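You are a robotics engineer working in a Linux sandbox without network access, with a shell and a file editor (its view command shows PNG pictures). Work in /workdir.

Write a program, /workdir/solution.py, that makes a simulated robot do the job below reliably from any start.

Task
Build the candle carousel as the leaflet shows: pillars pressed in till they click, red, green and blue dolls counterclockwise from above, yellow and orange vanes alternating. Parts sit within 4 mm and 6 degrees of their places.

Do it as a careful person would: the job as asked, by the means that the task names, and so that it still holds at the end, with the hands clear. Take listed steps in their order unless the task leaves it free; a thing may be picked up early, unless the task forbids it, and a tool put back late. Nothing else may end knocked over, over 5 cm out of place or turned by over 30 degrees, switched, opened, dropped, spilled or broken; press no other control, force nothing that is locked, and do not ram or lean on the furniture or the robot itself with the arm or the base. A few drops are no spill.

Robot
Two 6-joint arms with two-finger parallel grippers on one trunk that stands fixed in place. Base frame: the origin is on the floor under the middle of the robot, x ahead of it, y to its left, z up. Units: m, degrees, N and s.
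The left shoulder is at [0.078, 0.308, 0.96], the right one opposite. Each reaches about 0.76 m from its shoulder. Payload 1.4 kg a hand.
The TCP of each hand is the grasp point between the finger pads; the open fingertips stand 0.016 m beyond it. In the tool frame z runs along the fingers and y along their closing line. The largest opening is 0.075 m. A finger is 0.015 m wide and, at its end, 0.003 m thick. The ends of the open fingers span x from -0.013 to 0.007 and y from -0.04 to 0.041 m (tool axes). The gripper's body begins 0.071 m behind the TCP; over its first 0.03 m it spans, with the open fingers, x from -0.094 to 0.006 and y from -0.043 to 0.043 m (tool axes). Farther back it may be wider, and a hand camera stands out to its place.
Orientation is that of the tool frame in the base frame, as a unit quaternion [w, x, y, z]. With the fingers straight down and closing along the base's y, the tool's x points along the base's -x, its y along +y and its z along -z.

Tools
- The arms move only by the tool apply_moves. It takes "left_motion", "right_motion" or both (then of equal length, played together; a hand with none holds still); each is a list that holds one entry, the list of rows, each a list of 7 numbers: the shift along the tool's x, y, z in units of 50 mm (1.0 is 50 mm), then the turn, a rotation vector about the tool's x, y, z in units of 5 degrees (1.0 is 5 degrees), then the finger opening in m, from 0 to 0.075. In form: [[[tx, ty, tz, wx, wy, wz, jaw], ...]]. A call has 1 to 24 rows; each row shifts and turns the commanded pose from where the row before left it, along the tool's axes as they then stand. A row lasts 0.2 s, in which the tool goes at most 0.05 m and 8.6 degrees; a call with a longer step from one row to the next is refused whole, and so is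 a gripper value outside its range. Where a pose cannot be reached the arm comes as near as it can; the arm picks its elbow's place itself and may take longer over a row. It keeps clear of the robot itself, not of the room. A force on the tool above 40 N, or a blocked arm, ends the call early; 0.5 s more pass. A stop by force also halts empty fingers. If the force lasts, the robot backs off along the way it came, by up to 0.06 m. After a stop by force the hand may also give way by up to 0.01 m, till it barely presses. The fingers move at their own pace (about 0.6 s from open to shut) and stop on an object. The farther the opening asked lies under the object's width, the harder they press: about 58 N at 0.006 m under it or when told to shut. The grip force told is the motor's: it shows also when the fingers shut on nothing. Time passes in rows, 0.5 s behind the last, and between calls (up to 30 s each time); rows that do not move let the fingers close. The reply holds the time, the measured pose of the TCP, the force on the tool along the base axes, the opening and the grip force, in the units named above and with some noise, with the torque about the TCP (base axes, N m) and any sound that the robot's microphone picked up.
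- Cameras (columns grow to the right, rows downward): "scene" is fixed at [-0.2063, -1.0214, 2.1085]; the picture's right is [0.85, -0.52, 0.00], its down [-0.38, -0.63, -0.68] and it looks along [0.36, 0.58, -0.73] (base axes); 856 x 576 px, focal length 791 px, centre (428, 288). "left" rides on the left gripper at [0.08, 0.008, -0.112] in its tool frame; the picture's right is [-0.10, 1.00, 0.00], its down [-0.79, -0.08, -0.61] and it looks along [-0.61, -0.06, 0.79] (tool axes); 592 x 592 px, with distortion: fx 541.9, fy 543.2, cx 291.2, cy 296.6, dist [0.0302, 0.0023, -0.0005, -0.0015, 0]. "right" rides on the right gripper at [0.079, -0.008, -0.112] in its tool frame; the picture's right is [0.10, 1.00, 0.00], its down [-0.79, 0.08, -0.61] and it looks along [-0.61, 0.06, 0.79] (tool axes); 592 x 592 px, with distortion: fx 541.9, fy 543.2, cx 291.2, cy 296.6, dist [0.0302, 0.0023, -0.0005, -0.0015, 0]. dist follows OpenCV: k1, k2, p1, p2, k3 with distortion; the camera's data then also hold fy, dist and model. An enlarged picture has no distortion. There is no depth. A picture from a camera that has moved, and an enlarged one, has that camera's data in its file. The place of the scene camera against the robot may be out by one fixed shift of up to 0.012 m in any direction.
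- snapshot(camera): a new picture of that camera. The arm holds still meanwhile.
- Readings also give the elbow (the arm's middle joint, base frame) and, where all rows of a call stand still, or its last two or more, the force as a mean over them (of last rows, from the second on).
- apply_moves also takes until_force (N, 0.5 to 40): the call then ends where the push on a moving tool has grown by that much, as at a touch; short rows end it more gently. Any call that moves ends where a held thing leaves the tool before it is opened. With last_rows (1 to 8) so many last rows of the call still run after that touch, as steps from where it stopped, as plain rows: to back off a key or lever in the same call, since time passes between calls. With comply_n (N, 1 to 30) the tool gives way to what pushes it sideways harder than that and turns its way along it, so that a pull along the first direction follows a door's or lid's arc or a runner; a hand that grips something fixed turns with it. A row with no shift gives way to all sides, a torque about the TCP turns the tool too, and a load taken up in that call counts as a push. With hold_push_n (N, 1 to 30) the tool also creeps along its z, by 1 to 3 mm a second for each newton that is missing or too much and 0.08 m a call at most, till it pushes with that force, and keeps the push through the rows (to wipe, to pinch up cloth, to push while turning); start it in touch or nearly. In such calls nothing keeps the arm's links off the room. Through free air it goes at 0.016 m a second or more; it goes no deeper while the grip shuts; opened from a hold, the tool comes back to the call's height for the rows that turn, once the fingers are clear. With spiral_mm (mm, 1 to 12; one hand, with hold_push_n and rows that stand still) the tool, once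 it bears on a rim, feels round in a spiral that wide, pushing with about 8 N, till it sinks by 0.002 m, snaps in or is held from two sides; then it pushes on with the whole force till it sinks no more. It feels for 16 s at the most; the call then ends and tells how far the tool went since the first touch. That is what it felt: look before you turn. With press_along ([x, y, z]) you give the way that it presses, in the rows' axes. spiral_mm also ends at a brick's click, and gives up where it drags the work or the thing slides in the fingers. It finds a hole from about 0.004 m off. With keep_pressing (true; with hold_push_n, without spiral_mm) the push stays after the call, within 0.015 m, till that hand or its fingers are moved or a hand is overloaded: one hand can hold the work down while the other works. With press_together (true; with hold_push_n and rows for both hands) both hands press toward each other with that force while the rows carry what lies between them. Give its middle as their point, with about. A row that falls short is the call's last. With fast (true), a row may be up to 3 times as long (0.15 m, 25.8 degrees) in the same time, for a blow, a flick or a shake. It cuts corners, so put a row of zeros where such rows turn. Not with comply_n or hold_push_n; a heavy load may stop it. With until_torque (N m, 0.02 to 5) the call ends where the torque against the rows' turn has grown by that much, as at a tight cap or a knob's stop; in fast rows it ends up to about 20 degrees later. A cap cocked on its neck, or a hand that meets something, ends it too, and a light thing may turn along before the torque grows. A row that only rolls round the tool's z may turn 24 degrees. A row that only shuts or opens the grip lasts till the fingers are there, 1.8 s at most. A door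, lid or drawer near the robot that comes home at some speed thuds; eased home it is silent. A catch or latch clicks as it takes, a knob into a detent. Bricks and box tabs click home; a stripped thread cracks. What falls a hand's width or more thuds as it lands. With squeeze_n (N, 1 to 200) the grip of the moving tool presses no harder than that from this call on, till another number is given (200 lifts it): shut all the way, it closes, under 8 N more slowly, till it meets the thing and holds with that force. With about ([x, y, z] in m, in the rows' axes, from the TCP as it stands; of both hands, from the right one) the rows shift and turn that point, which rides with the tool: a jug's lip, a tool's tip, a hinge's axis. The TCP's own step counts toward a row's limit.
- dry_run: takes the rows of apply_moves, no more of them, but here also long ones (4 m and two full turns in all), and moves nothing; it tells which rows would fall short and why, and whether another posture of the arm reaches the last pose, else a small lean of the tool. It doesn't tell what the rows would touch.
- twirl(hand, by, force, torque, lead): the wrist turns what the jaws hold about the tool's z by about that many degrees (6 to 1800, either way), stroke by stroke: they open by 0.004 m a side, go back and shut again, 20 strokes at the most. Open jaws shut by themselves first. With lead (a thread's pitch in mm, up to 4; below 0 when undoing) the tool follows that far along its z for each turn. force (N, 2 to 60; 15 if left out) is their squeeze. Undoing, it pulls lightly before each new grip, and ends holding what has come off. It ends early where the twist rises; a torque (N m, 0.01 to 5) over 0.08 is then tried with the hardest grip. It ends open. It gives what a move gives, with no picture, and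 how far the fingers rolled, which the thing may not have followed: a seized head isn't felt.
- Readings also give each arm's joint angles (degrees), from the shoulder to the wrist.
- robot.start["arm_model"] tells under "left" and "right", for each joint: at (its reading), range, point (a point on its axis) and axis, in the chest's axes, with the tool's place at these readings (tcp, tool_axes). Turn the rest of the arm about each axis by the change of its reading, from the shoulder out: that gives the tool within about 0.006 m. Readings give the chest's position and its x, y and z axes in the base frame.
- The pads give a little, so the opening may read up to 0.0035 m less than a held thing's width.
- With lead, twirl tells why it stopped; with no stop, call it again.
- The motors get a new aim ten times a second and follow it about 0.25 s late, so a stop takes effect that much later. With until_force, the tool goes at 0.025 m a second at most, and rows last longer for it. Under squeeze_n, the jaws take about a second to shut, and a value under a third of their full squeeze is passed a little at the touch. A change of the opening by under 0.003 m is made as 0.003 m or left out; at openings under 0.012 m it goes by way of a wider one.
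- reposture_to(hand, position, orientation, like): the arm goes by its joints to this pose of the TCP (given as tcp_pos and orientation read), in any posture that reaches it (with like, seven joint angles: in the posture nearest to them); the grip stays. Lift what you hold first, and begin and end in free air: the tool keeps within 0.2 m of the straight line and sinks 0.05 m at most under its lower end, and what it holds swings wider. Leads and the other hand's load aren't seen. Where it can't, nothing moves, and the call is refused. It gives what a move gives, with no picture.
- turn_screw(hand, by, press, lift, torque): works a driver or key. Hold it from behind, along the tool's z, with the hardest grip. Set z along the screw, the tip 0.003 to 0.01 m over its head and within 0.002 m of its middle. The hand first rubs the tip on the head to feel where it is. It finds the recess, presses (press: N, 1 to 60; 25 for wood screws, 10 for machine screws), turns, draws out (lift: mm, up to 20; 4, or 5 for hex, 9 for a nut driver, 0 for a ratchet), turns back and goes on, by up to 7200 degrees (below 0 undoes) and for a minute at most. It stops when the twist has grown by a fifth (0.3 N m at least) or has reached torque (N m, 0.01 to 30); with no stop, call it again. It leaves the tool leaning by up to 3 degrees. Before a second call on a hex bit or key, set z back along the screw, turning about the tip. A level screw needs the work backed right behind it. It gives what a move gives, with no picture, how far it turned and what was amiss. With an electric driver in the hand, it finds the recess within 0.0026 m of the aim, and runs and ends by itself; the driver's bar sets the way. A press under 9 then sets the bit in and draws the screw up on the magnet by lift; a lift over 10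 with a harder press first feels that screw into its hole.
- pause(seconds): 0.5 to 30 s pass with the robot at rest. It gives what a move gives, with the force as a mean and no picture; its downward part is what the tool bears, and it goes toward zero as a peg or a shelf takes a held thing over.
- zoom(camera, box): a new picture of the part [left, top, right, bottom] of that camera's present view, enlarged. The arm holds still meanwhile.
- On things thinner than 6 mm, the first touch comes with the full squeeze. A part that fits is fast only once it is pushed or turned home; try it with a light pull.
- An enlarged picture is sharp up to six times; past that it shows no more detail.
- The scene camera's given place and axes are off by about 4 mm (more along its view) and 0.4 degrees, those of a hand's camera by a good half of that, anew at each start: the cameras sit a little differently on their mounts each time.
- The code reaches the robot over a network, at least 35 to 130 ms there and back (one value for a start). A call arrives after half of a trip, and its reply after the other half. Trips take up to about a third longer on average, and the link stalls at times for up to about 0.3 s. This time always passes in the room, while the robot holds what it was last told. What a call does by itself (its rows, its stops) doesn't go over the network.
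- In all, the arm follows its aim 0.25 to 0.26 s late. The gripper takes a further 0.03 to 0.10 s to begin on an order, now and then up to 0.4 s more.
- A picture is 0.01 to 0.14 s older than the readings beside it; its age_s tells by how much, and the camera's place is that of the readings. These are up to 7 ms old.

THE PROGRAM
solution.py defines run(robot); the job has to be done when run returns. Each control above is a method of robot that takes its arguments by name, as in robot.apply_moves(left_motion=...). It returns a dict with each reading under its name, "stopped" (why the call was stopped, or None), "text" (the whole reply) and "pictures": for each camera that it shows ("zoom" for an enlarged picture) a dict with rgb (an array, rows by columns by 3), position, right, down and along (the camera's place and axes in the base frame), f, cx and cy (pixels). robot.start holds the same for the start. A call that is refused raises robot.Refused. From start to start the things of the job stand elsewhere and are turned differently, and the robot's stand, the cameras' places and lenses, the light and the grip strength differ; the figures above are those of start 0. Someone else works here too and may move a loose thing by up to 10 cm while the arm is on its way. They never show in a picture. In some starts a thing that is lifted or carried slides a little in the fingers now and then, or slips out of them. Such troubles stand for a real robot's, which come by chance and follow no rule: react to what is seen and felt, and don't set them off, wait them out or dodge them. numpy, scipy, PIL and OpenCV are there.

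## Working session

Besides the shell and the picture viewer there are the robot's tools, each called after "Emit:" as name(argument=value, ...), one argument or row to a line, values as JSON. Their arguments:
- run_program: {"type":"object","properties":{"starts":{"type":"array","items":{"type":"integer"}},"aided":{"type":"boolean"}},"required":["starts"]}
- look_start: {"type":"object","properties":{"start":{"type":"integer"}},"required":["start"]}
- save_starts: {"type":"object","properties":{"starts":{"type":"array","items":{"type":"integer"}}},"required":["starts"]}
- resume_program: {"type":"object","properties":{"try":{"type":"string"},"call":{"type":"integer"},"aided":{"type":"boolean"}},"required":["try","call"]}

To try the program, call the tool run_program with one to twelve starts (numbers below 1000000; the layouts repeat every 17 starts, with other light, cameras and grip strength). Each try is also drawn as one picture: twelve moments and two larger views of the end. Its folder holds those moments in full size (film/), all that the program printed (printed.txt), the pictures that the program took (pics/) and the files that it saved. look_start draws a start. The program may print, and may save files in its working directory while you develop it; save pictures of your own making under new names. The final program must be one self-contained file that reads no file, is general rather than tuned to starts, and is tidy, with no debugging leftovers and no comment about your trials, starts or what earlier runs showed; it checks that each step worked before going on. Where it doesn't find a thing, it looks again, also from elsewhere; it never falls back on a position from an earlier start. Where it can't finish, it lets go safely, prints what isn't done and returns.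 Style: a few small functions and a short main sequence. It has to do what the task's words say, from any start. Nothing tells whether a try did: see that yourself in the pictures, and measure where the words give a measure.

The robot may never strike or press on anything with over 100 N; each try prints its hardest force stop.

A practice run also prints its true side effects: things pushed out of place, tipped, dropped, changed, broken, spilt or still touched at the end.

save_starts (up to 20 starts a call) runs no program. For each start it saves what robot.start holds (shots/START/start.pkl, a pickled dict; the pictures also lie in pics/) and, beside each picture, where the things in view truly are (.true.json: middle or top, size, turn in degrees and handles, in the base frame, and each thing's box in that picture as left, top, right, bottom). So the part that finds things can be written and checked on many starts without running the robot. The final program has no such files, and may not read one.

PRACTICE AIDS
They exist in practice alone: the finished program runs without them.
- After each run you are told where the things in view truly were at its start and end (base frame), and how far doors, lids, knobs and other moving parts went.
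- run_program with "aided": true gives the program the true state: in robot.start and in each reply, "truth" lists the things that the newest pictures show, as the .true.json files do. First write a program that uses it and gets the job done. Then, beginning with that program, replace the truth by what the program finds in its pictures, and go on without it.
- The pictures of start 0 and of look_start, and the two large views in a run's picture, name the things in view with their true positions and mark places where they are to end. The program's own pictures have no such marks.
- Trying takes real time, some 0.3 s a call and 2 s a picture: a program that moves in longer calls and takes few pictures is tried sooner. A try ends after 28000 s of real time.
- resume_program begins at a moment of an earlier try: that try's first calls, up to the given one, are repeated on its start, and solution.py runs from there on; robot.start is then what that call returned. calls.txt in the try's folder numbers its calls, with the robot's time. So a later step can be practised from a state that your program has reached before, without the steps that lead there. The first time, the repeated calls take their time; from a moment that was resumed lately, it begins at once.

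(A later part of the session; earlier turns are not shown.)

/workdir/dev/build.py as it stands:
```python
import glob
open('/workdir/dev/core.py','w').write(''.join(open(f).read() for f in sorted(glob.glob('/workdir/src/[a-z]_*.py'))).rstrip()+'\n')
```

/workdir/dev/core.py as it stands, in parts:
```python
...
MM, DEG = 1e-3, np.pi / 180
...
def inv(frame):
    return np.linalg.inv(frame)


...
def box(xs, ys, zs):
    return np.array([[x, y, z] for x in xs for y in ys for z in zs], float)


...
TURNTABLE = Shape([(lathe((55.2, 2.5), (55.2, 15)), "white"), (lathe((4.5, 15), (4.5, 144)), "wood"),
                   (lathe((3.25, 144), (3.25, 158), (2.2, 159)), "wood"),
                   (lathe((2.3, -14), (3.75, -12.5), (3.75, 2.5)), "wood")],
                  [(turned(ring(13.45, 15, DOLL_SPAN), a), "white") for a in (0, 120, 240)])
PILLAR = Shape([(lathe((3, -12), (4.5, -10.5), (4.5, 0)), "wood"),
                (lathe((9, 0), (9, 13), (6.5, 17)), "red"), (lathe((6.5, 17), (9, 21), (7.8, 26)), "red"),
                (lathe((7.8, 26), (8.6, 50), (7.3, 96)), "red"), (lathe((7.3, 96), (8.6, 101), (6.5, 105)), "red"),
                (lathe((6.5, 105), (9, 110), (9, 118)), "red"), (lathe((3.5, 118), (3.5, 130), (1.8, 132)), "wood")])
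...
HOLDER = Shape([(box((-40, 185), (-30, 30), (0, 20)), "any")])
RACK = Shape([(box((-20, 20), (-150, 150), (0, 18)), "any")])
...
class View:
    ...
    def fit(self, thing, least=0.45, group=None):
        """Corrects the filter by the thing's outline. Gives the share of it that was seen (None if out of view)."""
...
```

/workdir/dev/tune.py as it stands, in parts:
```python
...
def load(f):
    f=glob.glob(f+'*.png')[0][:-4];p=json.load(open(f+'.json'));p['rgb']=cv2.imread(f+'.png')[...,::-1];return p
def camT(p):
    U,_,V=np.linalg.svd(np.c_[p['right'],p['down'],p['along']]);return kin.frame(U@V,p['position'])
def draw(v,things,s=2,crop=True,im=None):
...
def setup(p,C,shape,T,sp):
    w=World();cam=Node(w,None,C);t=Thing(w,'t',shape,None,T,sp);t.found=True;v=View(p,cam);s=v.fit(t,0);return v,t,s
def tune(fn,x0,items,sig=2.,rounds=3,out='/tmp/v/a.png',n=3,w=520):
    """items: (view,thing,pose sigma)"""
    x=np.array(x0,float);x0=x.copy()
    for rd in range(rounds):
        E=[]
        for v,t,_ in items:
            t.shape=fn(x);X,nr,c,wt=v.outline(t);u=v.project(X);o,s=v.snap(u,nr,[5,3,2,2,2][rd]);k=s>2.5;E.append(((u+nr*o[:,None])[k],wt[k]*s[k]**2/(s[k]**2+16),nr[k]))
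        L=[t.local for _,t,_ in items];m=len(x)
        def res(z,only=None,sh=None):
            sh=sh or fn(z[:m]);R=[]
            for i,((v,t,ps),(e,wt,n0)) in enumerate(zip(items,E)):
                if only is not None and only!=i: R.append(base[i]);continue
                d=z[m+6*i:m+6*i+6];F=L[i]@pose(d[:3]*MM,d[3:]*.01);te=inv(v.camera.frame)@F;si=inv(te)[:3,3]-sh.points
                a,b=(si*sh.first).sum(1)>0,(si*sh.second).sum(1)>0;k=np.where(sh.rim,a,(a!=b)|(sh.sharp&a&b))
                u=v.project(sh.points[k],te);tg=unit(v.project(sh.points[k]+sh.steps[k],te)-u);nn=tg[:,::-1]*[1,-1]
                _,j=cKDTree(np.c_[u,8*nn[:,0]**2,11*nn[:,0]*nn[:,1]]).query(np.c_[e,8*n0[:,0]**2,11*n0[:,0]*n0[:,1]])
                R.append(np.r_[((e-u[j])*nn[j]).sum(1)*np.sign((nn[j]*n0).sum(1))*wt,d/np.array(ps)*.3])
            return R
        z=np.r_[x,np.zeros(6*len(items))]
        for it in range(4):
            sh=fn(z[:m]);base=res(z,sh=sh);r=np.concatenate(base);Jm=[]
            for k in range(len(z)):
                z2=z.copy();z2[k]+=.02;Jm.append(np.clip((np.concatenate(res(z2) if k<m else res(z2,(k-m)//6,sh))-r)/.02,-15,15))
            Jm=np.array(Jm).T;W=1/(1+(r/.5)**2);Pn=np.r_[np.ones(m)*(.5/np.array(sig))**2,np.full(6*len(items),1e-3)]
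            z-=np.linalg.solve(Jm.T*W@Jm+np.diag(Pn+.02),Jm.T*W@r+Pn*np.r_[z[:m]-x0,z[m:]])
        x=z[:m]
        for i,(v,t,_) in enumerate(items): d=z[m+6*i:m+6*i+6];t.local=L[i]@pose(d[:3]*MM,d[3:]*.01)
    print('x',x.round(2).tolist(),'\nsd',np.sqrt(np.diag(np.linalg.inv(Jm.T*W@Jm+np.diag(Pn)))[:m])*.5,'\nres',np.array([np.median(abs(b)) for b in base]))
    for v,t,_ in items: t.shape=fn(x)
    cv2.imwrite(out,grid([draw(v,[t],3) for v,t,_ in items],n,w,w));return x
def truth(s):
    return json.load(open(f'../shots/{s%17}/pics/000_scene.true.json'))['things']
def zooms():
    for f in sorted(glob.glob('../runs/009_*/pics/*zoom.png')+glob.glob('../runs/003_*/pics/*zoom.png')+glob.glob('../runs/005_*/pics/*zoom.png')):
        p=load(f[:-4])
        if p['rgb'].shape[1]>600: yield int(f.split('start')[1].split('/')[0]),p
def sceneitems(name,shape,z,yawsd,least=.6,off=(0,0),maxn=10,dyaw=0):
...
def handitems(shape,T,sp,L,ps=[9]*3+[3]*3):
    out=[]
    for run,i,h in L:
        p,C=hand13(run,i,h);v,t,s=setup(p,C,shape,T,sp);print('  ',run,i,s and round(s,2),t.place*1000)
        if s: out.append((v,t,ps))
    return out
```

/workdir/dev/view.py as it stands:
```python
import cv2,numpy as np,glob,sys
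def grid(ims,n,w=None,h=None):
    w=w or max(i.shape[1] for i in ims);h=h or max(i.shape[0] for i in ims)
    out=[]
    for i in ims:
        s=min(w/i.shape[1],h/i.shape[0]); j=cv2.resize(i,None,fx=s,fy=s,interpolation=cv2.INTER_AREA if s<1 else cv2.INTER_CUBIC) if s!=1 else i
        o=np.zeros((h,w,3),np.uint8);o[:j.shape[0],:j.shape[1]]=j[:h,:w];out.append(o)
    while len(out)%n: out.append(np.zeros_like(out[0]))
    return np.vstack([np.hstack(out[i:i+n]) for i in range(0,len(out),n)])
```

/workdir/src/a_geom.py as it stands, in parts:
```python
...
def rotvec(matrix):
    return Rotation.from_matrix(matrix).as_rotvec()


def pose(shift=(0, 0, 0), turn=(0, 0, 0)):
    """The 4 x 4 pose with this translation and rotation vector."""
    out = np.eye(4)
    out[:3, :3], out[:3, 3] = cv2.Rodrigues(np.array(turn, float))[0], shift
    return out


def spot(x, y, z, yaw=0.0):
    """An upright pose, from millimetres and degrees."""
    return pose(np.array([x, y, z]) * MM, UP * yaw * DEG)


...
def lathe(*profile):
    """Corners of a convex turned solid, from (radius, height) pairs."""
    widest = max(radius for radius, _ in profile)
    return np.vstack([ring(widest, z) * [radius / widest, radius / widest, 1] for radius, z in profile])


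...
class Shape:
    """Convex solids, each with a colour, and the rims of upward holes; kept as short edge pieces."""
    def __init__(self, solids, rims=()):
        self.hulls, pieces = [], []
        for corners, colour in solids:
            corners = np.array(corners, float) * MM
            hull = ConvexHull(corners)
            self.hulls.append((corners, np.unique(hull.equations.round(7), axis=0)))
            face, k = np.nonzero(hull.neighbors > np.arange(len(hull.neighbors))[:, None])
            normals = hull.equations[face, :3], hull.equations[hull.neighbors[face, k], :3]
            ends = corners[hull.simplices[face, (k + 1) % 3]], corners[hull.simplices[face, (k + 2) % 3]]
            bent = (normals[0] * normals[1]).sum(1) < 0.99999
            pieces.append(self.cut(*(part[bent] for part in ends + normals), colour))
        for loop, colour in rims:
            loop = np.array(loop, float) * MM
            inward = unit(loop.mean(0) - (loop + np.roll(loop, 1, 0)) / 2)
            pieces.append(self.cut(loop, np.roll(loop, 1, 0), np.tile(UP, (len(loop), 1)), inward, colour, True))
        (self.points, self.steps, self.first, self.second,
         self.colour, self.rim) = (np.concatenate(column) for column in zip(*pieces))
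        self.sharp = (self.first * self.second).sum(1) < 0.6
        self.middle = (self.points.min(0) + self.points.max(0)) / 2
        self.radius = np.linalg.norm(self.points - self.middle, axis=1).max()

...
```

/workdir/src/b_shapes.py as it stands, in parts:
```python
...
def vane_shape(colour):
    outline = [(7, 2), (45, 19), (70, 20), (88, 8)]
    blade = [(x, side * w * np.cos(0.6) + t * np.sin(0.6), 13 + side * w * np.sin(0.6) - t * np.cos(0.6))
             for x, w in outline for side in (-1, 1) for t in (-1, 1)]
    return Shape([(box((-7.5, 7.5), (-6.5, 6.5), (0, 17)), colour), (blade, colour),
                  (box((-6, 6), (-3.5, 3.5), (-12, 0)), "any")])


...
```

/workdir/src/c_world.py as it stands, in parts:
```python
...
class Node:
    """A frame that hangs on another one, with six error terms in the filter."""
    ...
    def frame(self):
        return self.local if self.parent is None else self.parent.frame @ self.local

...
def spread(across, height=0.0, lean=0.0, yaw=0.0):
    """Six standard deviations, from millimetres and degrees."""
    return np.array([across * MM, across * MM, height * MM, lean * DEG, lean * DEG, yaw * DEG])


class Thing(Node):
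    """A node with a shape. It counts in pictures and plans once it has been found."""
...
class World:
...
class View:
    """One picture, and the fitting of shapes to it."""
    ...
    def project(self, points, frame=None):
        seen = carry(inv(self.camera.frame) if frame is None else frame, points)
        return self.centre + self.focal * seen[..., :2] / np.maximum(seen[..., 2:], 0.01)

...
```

View /tmp/v/a.png

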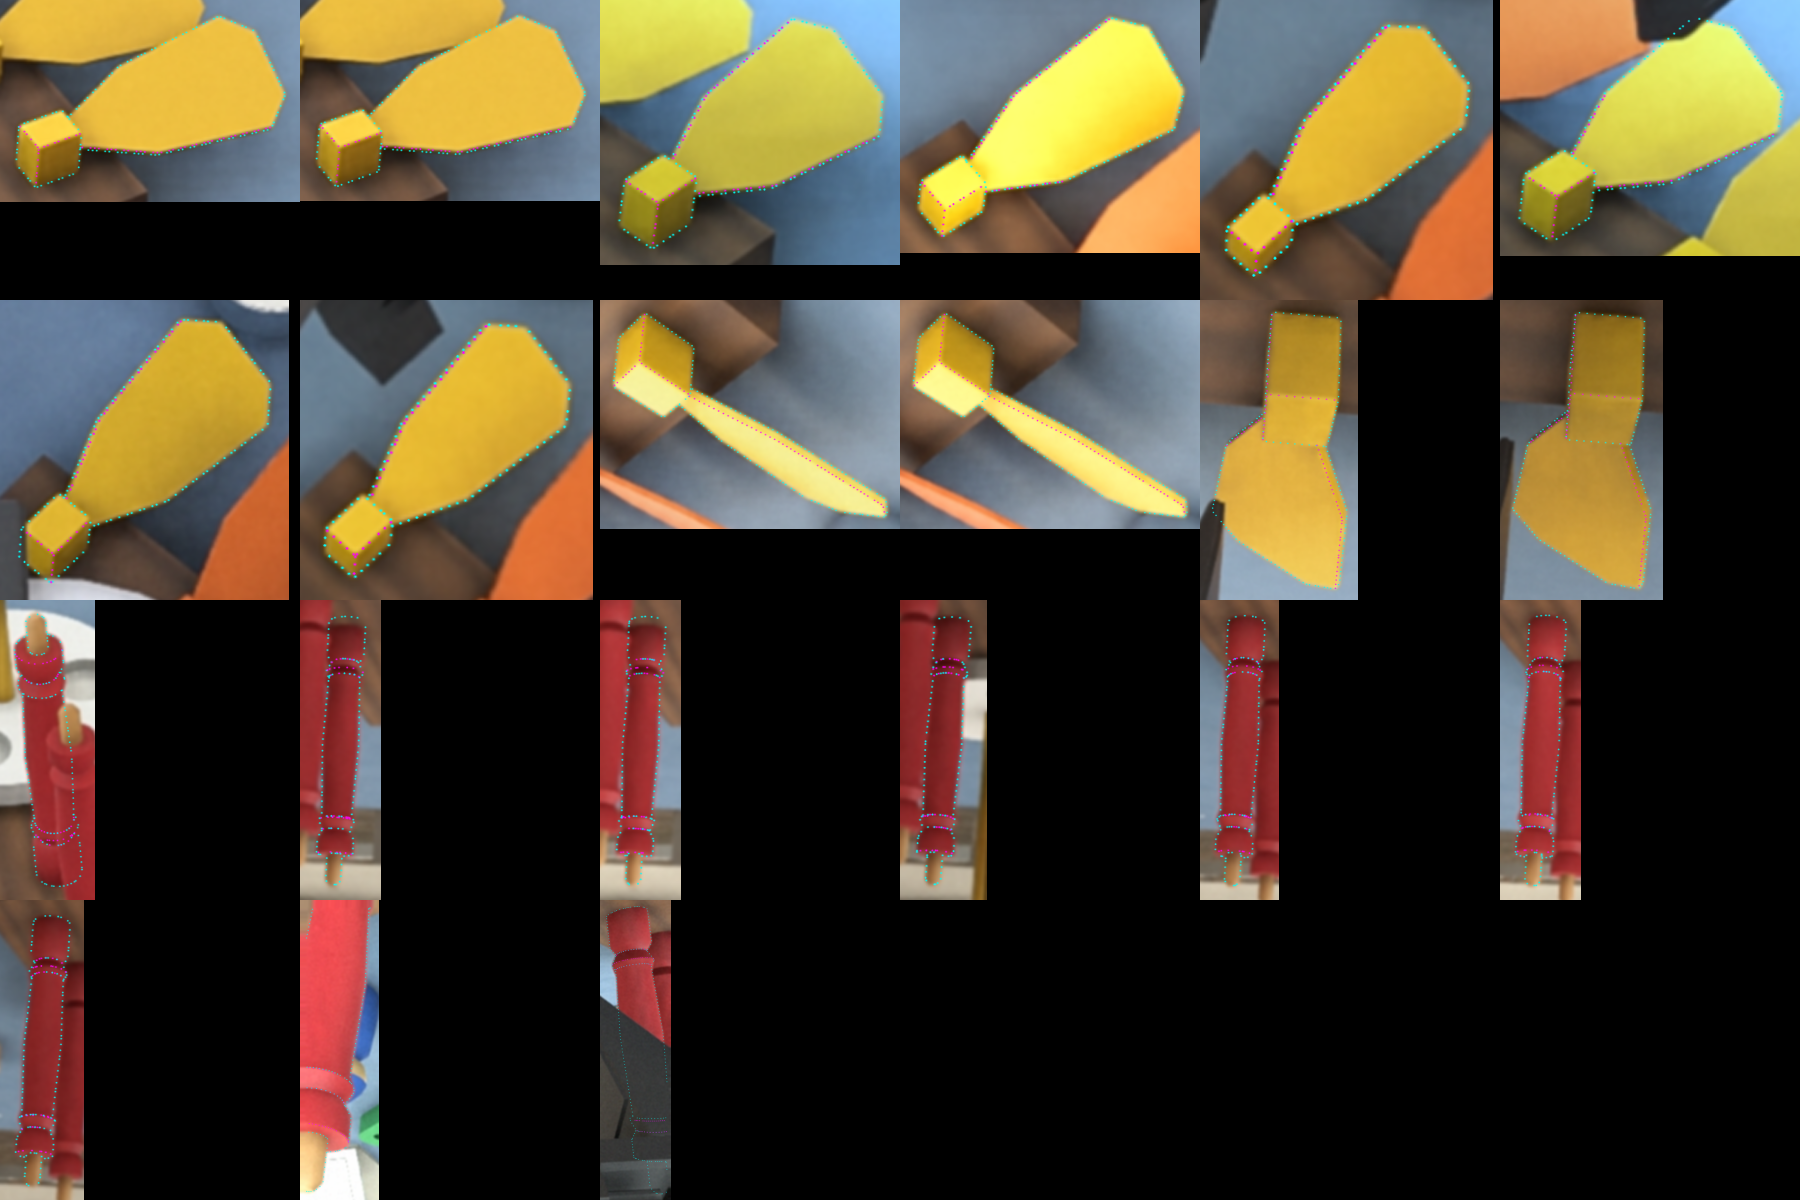

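```bash
cd /workdir/dev; cat > g5.py <<'E'
from tune import *
V=[]
for s in range(17):
  for h in ('left','right'):
    st=pickle.load(open(f'../shots/{s}/start.pkl','rb'));p=st['pictures'][h];V.append((p,inv(kin.pose(st,h))@camT(p),st[h+'_finger_gap']*500))
p,C,g=V[0];w=World();v=View(p,Node(w,None,C))
for a,b in (((246,136),(740,92)),((170,230),(820,177)),((78,490),(920,437)),((274,230),(728,180))):
    u=np.array([a,b])/1.689+[0,150]
    for sg in (1,-1):
        r=least_squares(lambda X:(v.project(np.array([X*[1,sg,1],X*[1,-sg,1]])*MM)-u).ravel(),[0,38,0],bounds=([-99,0,-99],[99,99,99]))
        if r.cost<500:print(r.x,r.cost)
print(np.array([c[:3,3]*1e3 for _,c,_ in V[:8]]))
E
python3 g5.py; python3 -c "
from view import *
R=lambda r,i:cv2.imread(glob.glob('../runs/%s_start13/pics/%03d_*.png'%(r,i))[0])
g=lambda m:((m/255.)**.6*255).astype(np.uint8)
cv2.imwrite('/tmp/v/a.png',grid([g(R('010',43)),g(R('008',129)),g(R('010',131))[200:,130:480],R('010',15)],4,480,480))"
```

```text
[-0.14 43.78 30.38] 0.40536329862192094
[ 0.2  49.63  2.39] 0.28543274582453454
[ -1.32  47.08 -45.84] 0.13011104095346765
[-16.31  41.79  25.45] 17.82048532798206
[[  79.72    8.49 -111.62]
 [  78.83   -8.23 -111.93]
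 [  79.62    8.02 -111.3 ]
 [  78.82   -7.41 -111.43]
 [  79.41    8.46 -111.8 ]
 [  78.83   -7.69 -111.74]
 [  79.13    7.86 -111.39]
 [  79.81   -8.29 -111.42]]
```

View /tmp/v/a.png

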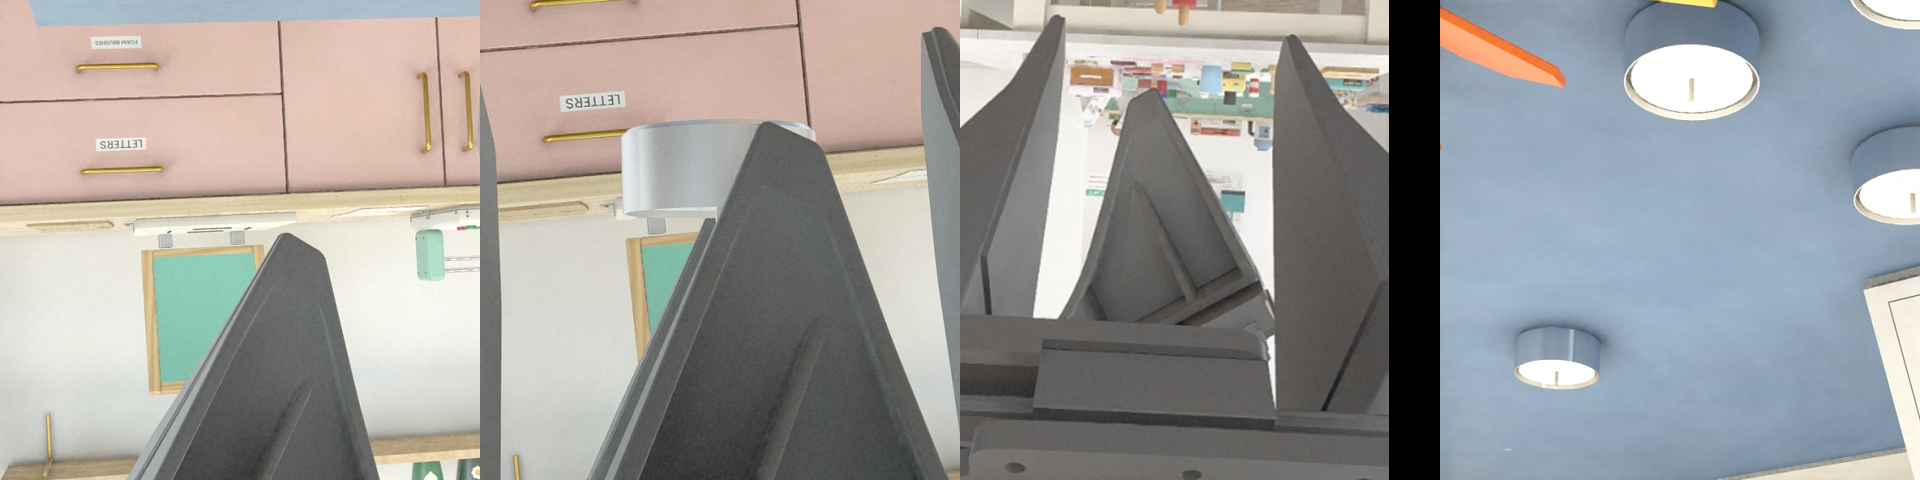

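```bash
cd /workdir/dev; cat > g5.py <<'E'
from tune import *
def fn(x,g=37.5):
    A=[(a,y,16) for a in (x[0],x[1]) for y in (0,x[2])]
    B=[(a,y,x[3]) for a in (x[4],x[5]) for y in (x[6],x[7])]
    C=[(a,y,x[8]) for a in (x[9],x[10]) for y in (x[11],x[12])]
    return Shape([((np.array(P)+[0,g,0])*[1,k,1],'any') for P in (A+B,B+C) for k in (-1,1)])
x=[7,-5,2.5,-4,6.5,-22,0.3,8.5,-50,5,-62,3,14+8]
I=[]
for s in range(17):
  for h in ('left','right'):
    st=pickle.load(open(f'../shots/{s}/start.pkl','rb'));p=st['pictures'][h];C=inv(kin.pose(st,h))@camT(p)
    v,t,sh=setup(p,C,fn(x),np.eye(4),spread(2.5,2.5,.2,.2));I.append((v,t,[2,2,2,.4,.4,.4]))
    P=Thing(v.world,'p',Shape([(box((-94,6),(-60,60),(-100,-56)),'any')]));P.found=True
sig=[.3,3,1,5,.5,5,1,3,.01,.5,8,3,8]
for k in range(3):x=tune(fn,x,I[::1],rounds=2 if k<2 else 4,sig=sig,out='/tmp/v/b.png',w=300,n=6)
D=np.array([np.r_[t.place*1e3,rotvec(t.frame[:3,:3])/DEG] for _,t,_ in I]);print(D[::2].mean(0),D[1::2].mean(0),D.std(0))
cv2.imwrite('/tmp/v/a.png',grid([draw(v,[t],2) for v,t,_ in I[:4]],2,900,560))
E
time python3 g5.py
```

```text
x [7.09, -4.37, 3.02, -2.18, 6.13, -21.82, 0.64, 6.9, -50.0, 4.62, -71.27, 5.35, 25.99] 
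sd [0.08 0.09 0.02 0.09 0.09 0.08 0.02 0.05 0.01 0.14 0.33 0.06 0.11] 
res [0.17 0.19 0.17 0.18 0.2  0.24 0.18 0.25 0.2  0.17 0.2  0.23 0.2  0.19 0.19 0.19 0.16 0.21 0.19 0.18 0.2  0.22 0.19 0.21 0.17 0.23 0.21 0.2  0.2  0.24 0.18 0.21 0.19 0.21]
x [7.15, -4.26, 2.98, -1.4, 6.03, -21.14, 0.65, 6.88, -50.0, 4.64, -71.86, 5.66, 26.71] 
sd [0.21 0.22 0.02 0.09 0.22 0.22 0.02 0.05 0.01 0.23 0.34 0.05 0.09] 
res [0.19 0.22 0.19 0.2  0.21 0.26 0.18 0.28 0.2  0.22 0.21 0.28 0.19 0.21 0.2  0.2  0.17 0.22 0.22 0.21 0.23 0.23 0.2  0.22 0.18 0.24 0.22 0.2  0.22 0.23 0.2  0.23 0.2  0.21]
x [6.91, -4.3, 2.95, -0.34, 6.14, -20.06, 0.58, 6.63, -50.01, 5.3, -70.55, 5.56, 26.4] 
sd [0.21 0.22 0.02 0.13 0.23 0.24 0.04 0.06 0.01 0.23 0.33 0.05 0.09] 
res [0.13 0.18 0.14 0.16 0.17 0.17 0.15 0.19 0.14 0.16 0.15 0.17 0.14 0.15 0.16 0.16 0.13 0.17 0.14 0.16 0.16 0.18 0.14 0.17 0.15 0.18 0.14 0.15 0.15 0.17 0.15 0.17 0.15 0.16]
[-0.94 -0.12 -0.62 -0.22  1.67 -0.02] [-1.25 -0.18 -1.11  0.38  1.62  0.01] [1.81 1.55 2.57 0.35 0.16 0.18]
real	0m16.954s
user	0m19.312s
sys	0m1.801s
```

View /tmp/v/a.png

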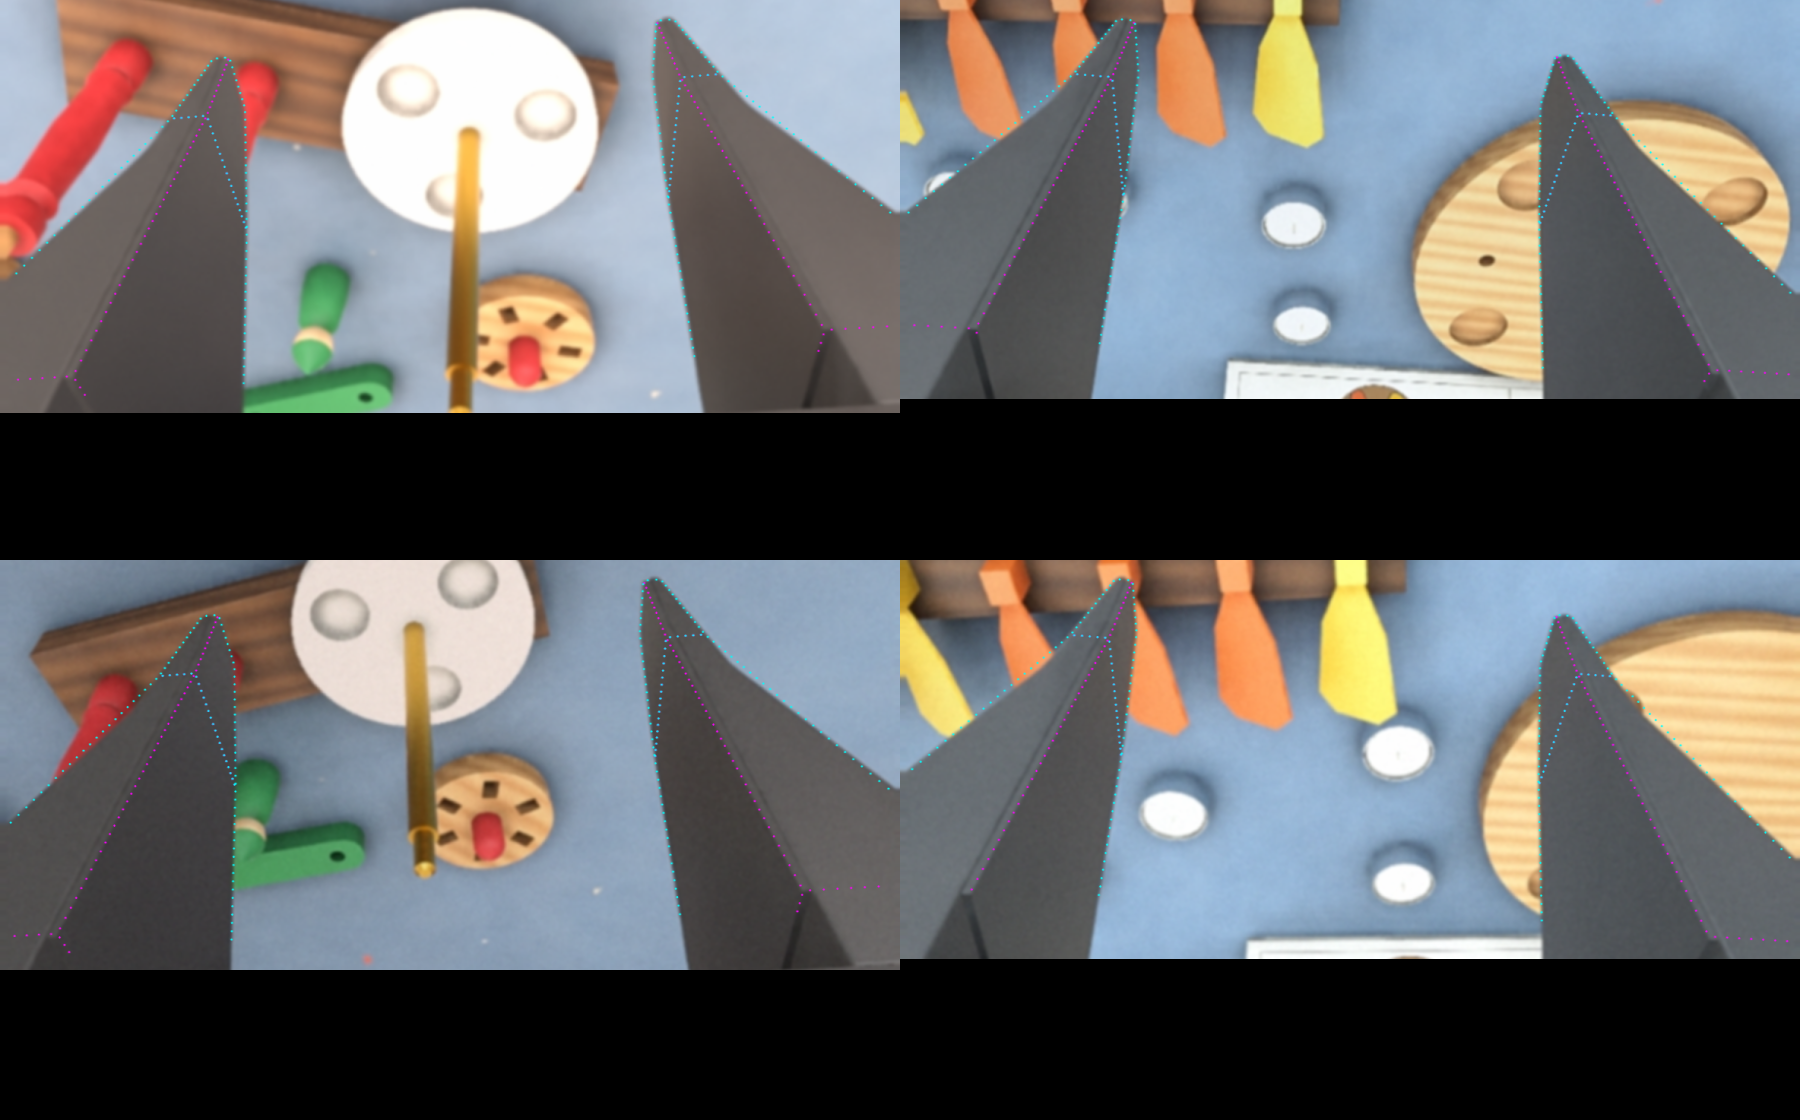

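```bash
cd /workdir/src; python3 - <<'E'
s=open('a_geom.py').read()
s=s.replace('''        (self.points, self.steps, self.first, self.second,
         self.colour, self.rim) = (np.concatenate(column) for column in zip(*pieces))
''','''        for k, piece in enumerate(pieces[:len(solids)]):
            for j, (_, planes) in enumerate(self.hulls):
                if j != k and solids[j][1] == solids[k][1]:
                    outside = (piece[0] @ planes[:, :3].T + planes[:, 3]).max(1) > 0.1 * MM
                    pieces[k] = piece = [column[outside] for column in piece]
        (self.points, self.steps, self.first, self.second,
         self.colour, self.rim) = (np.concatenate(column) for column in zip(*pieces))
''')
open('a_geom.py','w').write(s)
E
cd ../dev; python3 build.py; python3 - <<'E'
s=open('g5.py').read()
s=s.replace('''for P in (A+B,B+C)''','for P in (A+B,B+D,D+C)').replace("    return Shape","    D=[(a,y,x[13]) for a in (x[14],x[15]) for y in (x[16],x[17])]\n    return Shape")
s=s.replace("x=[7,-5,2.5,-4,6.5,-22,0.3,8.5,-50,5,-62,3,14+8]","x=[6.5,-4.5,3,4,6,-16,.4,5.4,-50,5,-70,5.3,26,-8,6,-27,1.2,8.5]")
s=s.replace("sig=[.3,3,1,5,.5,5,1,3,.01,.5,8,3,8]","sig=[1,3,1,.01,1,5,1,3,.01,2,8,3,8,3,1,5,1,3]").replace("[2,2,2,.4,.4,.4]","[1,1,1,.1,.1,.1]")
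open('g5.py','w').write(s)
s=open('tune.py').read()
s=s.replace("d/np.array(ps)*.3])","(d+off[i])/np.array(ps)*.3])").replace("L=[t.local for _,t,_ in items];m=len(x)","L=[t.local for _,t,_ in items];m=len(x);off=[np.r_[(inv(t.T0)@t.local)[:3,3]*1e3,rotvec((inv(t.T0)@t.local)[:3,:3])*100]*t.anchor for _,t,_ in items]")
s=s.replace("t.found=True;v=View","t.found=True;t.T0=T;t.anchor=0;v=View").replace("W=1/(1+(r/.5)**2);","W=np.concatenate([np.r_[1/(1+(b[:-6]/.5)**2),np.ones(6)] for b in base]);")
open('tune.py','w').write(s)
E
sed -i 's/^    P=Thing/    t.anchor=1;P=Thing/' g5.py; python3 g5.py | tail -4
cat > g6.py <<'E'
from tune import *
fn=lambda x:Shape([(lathe((x[0], 0), (x[0], x[1])), "any")])
x=[19,16]
I=sceneitems('tea',fn(x),740,0,.5,maxn=8)
for P in ((512,-126),(517,-200)): I+=handitems(fn(x),spot(*P,740),spread(5,3,.5),(('010',14,'right'),('010',15,'right')))
tune(fn,x,I,rounds=4,out='/tmp/v/b.png',w=150,n=12)
fn=lambda x:Shape([(box((x[0],x[1]), (x[2],x[3]), (-x[4],0)), "any")])
ims=[]
for s,p in zooms():
    for t in truth(s):
        if 'turnt' in t['name'] and s in (0,10) and p['f']<3000:
            w=World();v=View(p,Node(w,None,camT(p)));H=Thing(w,'h',HOLDER,None,spot(t['centre'][0]*1e3,t['centre'][1]*1e3,741,t['yaw']),spread(8,.5,.1,1));T=Thing(w,'t',TURNTABLE,H,spot(0,0,20));T.found=H.found=True
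            P=[Thing(w,'p',PILLAR,H,spot(d,0,20),spread(3)) for d in (95,150)]
            if v.fit(T):
                for q in P: v.fit(q);print(q.local[:3,3]*1e3)
                ims.append(draw(v,[H,T]+P))
    Y=sorted([t for t in truth(s) if 'vane' in t['name']],key=lambda t:t['centre'][1])
    if s in (10,12) and len(Y)==6:
        c=np.mean([t['centre'] for t in Y],0)*1e3;w=World();v=View(p,Node(w,None,camT(p)));H=Thing(w,'h',RACK,None,spot(c[0],c[1],743,Y[0]['yaw'])@spot(-40,0,0),spread(8,.5,.1,1));H.found=True
        P=[Thing(w,'p',vane_shape(t['name'].split()[0]),H,spot(0,-125+50*k,18)) for k,t in enumerate(Y)]
        if v.fit(H,.3,P): ims.append(draw(v,[H]+P))
cv2.imwrite('/tmp/v/a.png',np.vstack([cv2.imread('/tmp/v/b.png'),grid(ims[:4],4,450,600)]))
E
python3 g6.py
```

```text
x [6.12, -4.58, 2.93, 4.0, 6.03, -16.74, 0.2, 5.14, -50.0, 5.68, -66.25, 3.66, 24.64, -10.54, 5.98, -30.01, 1.06, 7.78] 
sd [0.25 0.26 0.02 0.01 0.27 0.32 0.04 0.08 0.01 0.31 0.62 0.11 0.22 0.15 0.27 0.29 0.05 0.06] 
res [0.05 0.05 0.06 0.06 0.09 0.06 0.05 0.09 0.05 0.07 0.09 0.08 0.06 0.07 0.06 0.05 0.07 0.07 0.06 0.06 0.06 0.06 0.06 0.12 0.07 0.06 0.06 0.06 0.04 0.07 0.05 0.07 0.1  0.08]
[ 0.15 -0.03 -0.64  0.01  0.02  0.01] [-0.15 -0.29 -1.1   0.11 -0.02 -0.05] [1.8  1.54 2.54 0.13 0.08 0.1 ]
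tea 21 [0.58 0.55 0.62 0.55 0.56 0.53 0.58 0.55 0.57 0.56 0.55 0.52 0.52 0.52 0.52 0.58 0.52 0.5  0.56 0.53 0.53]
   010 14 0.51 [ 504.31 -125.69  737.64]
   010 15 0.93 [ 506.03 -126.09  737.2 ]
   010 14 0.53 [ 512.99 -200.15  735.8 ]
   010 15 0.67 [ 516.26 -202.29  733.6 ]
x [19.3, 15.18] 
sd [0.03 0.08] 
res [0.18 0.13 0.1  0.08 0.15 0.06 0.05 0.14 0.37 0.05 0.08 0.05]
[98.16 -2.   20.  ]
[153.44  -1.58  20.  ]
[96.89 -1.2  20.  ]
[152.52  -0.61  20.  ]
```

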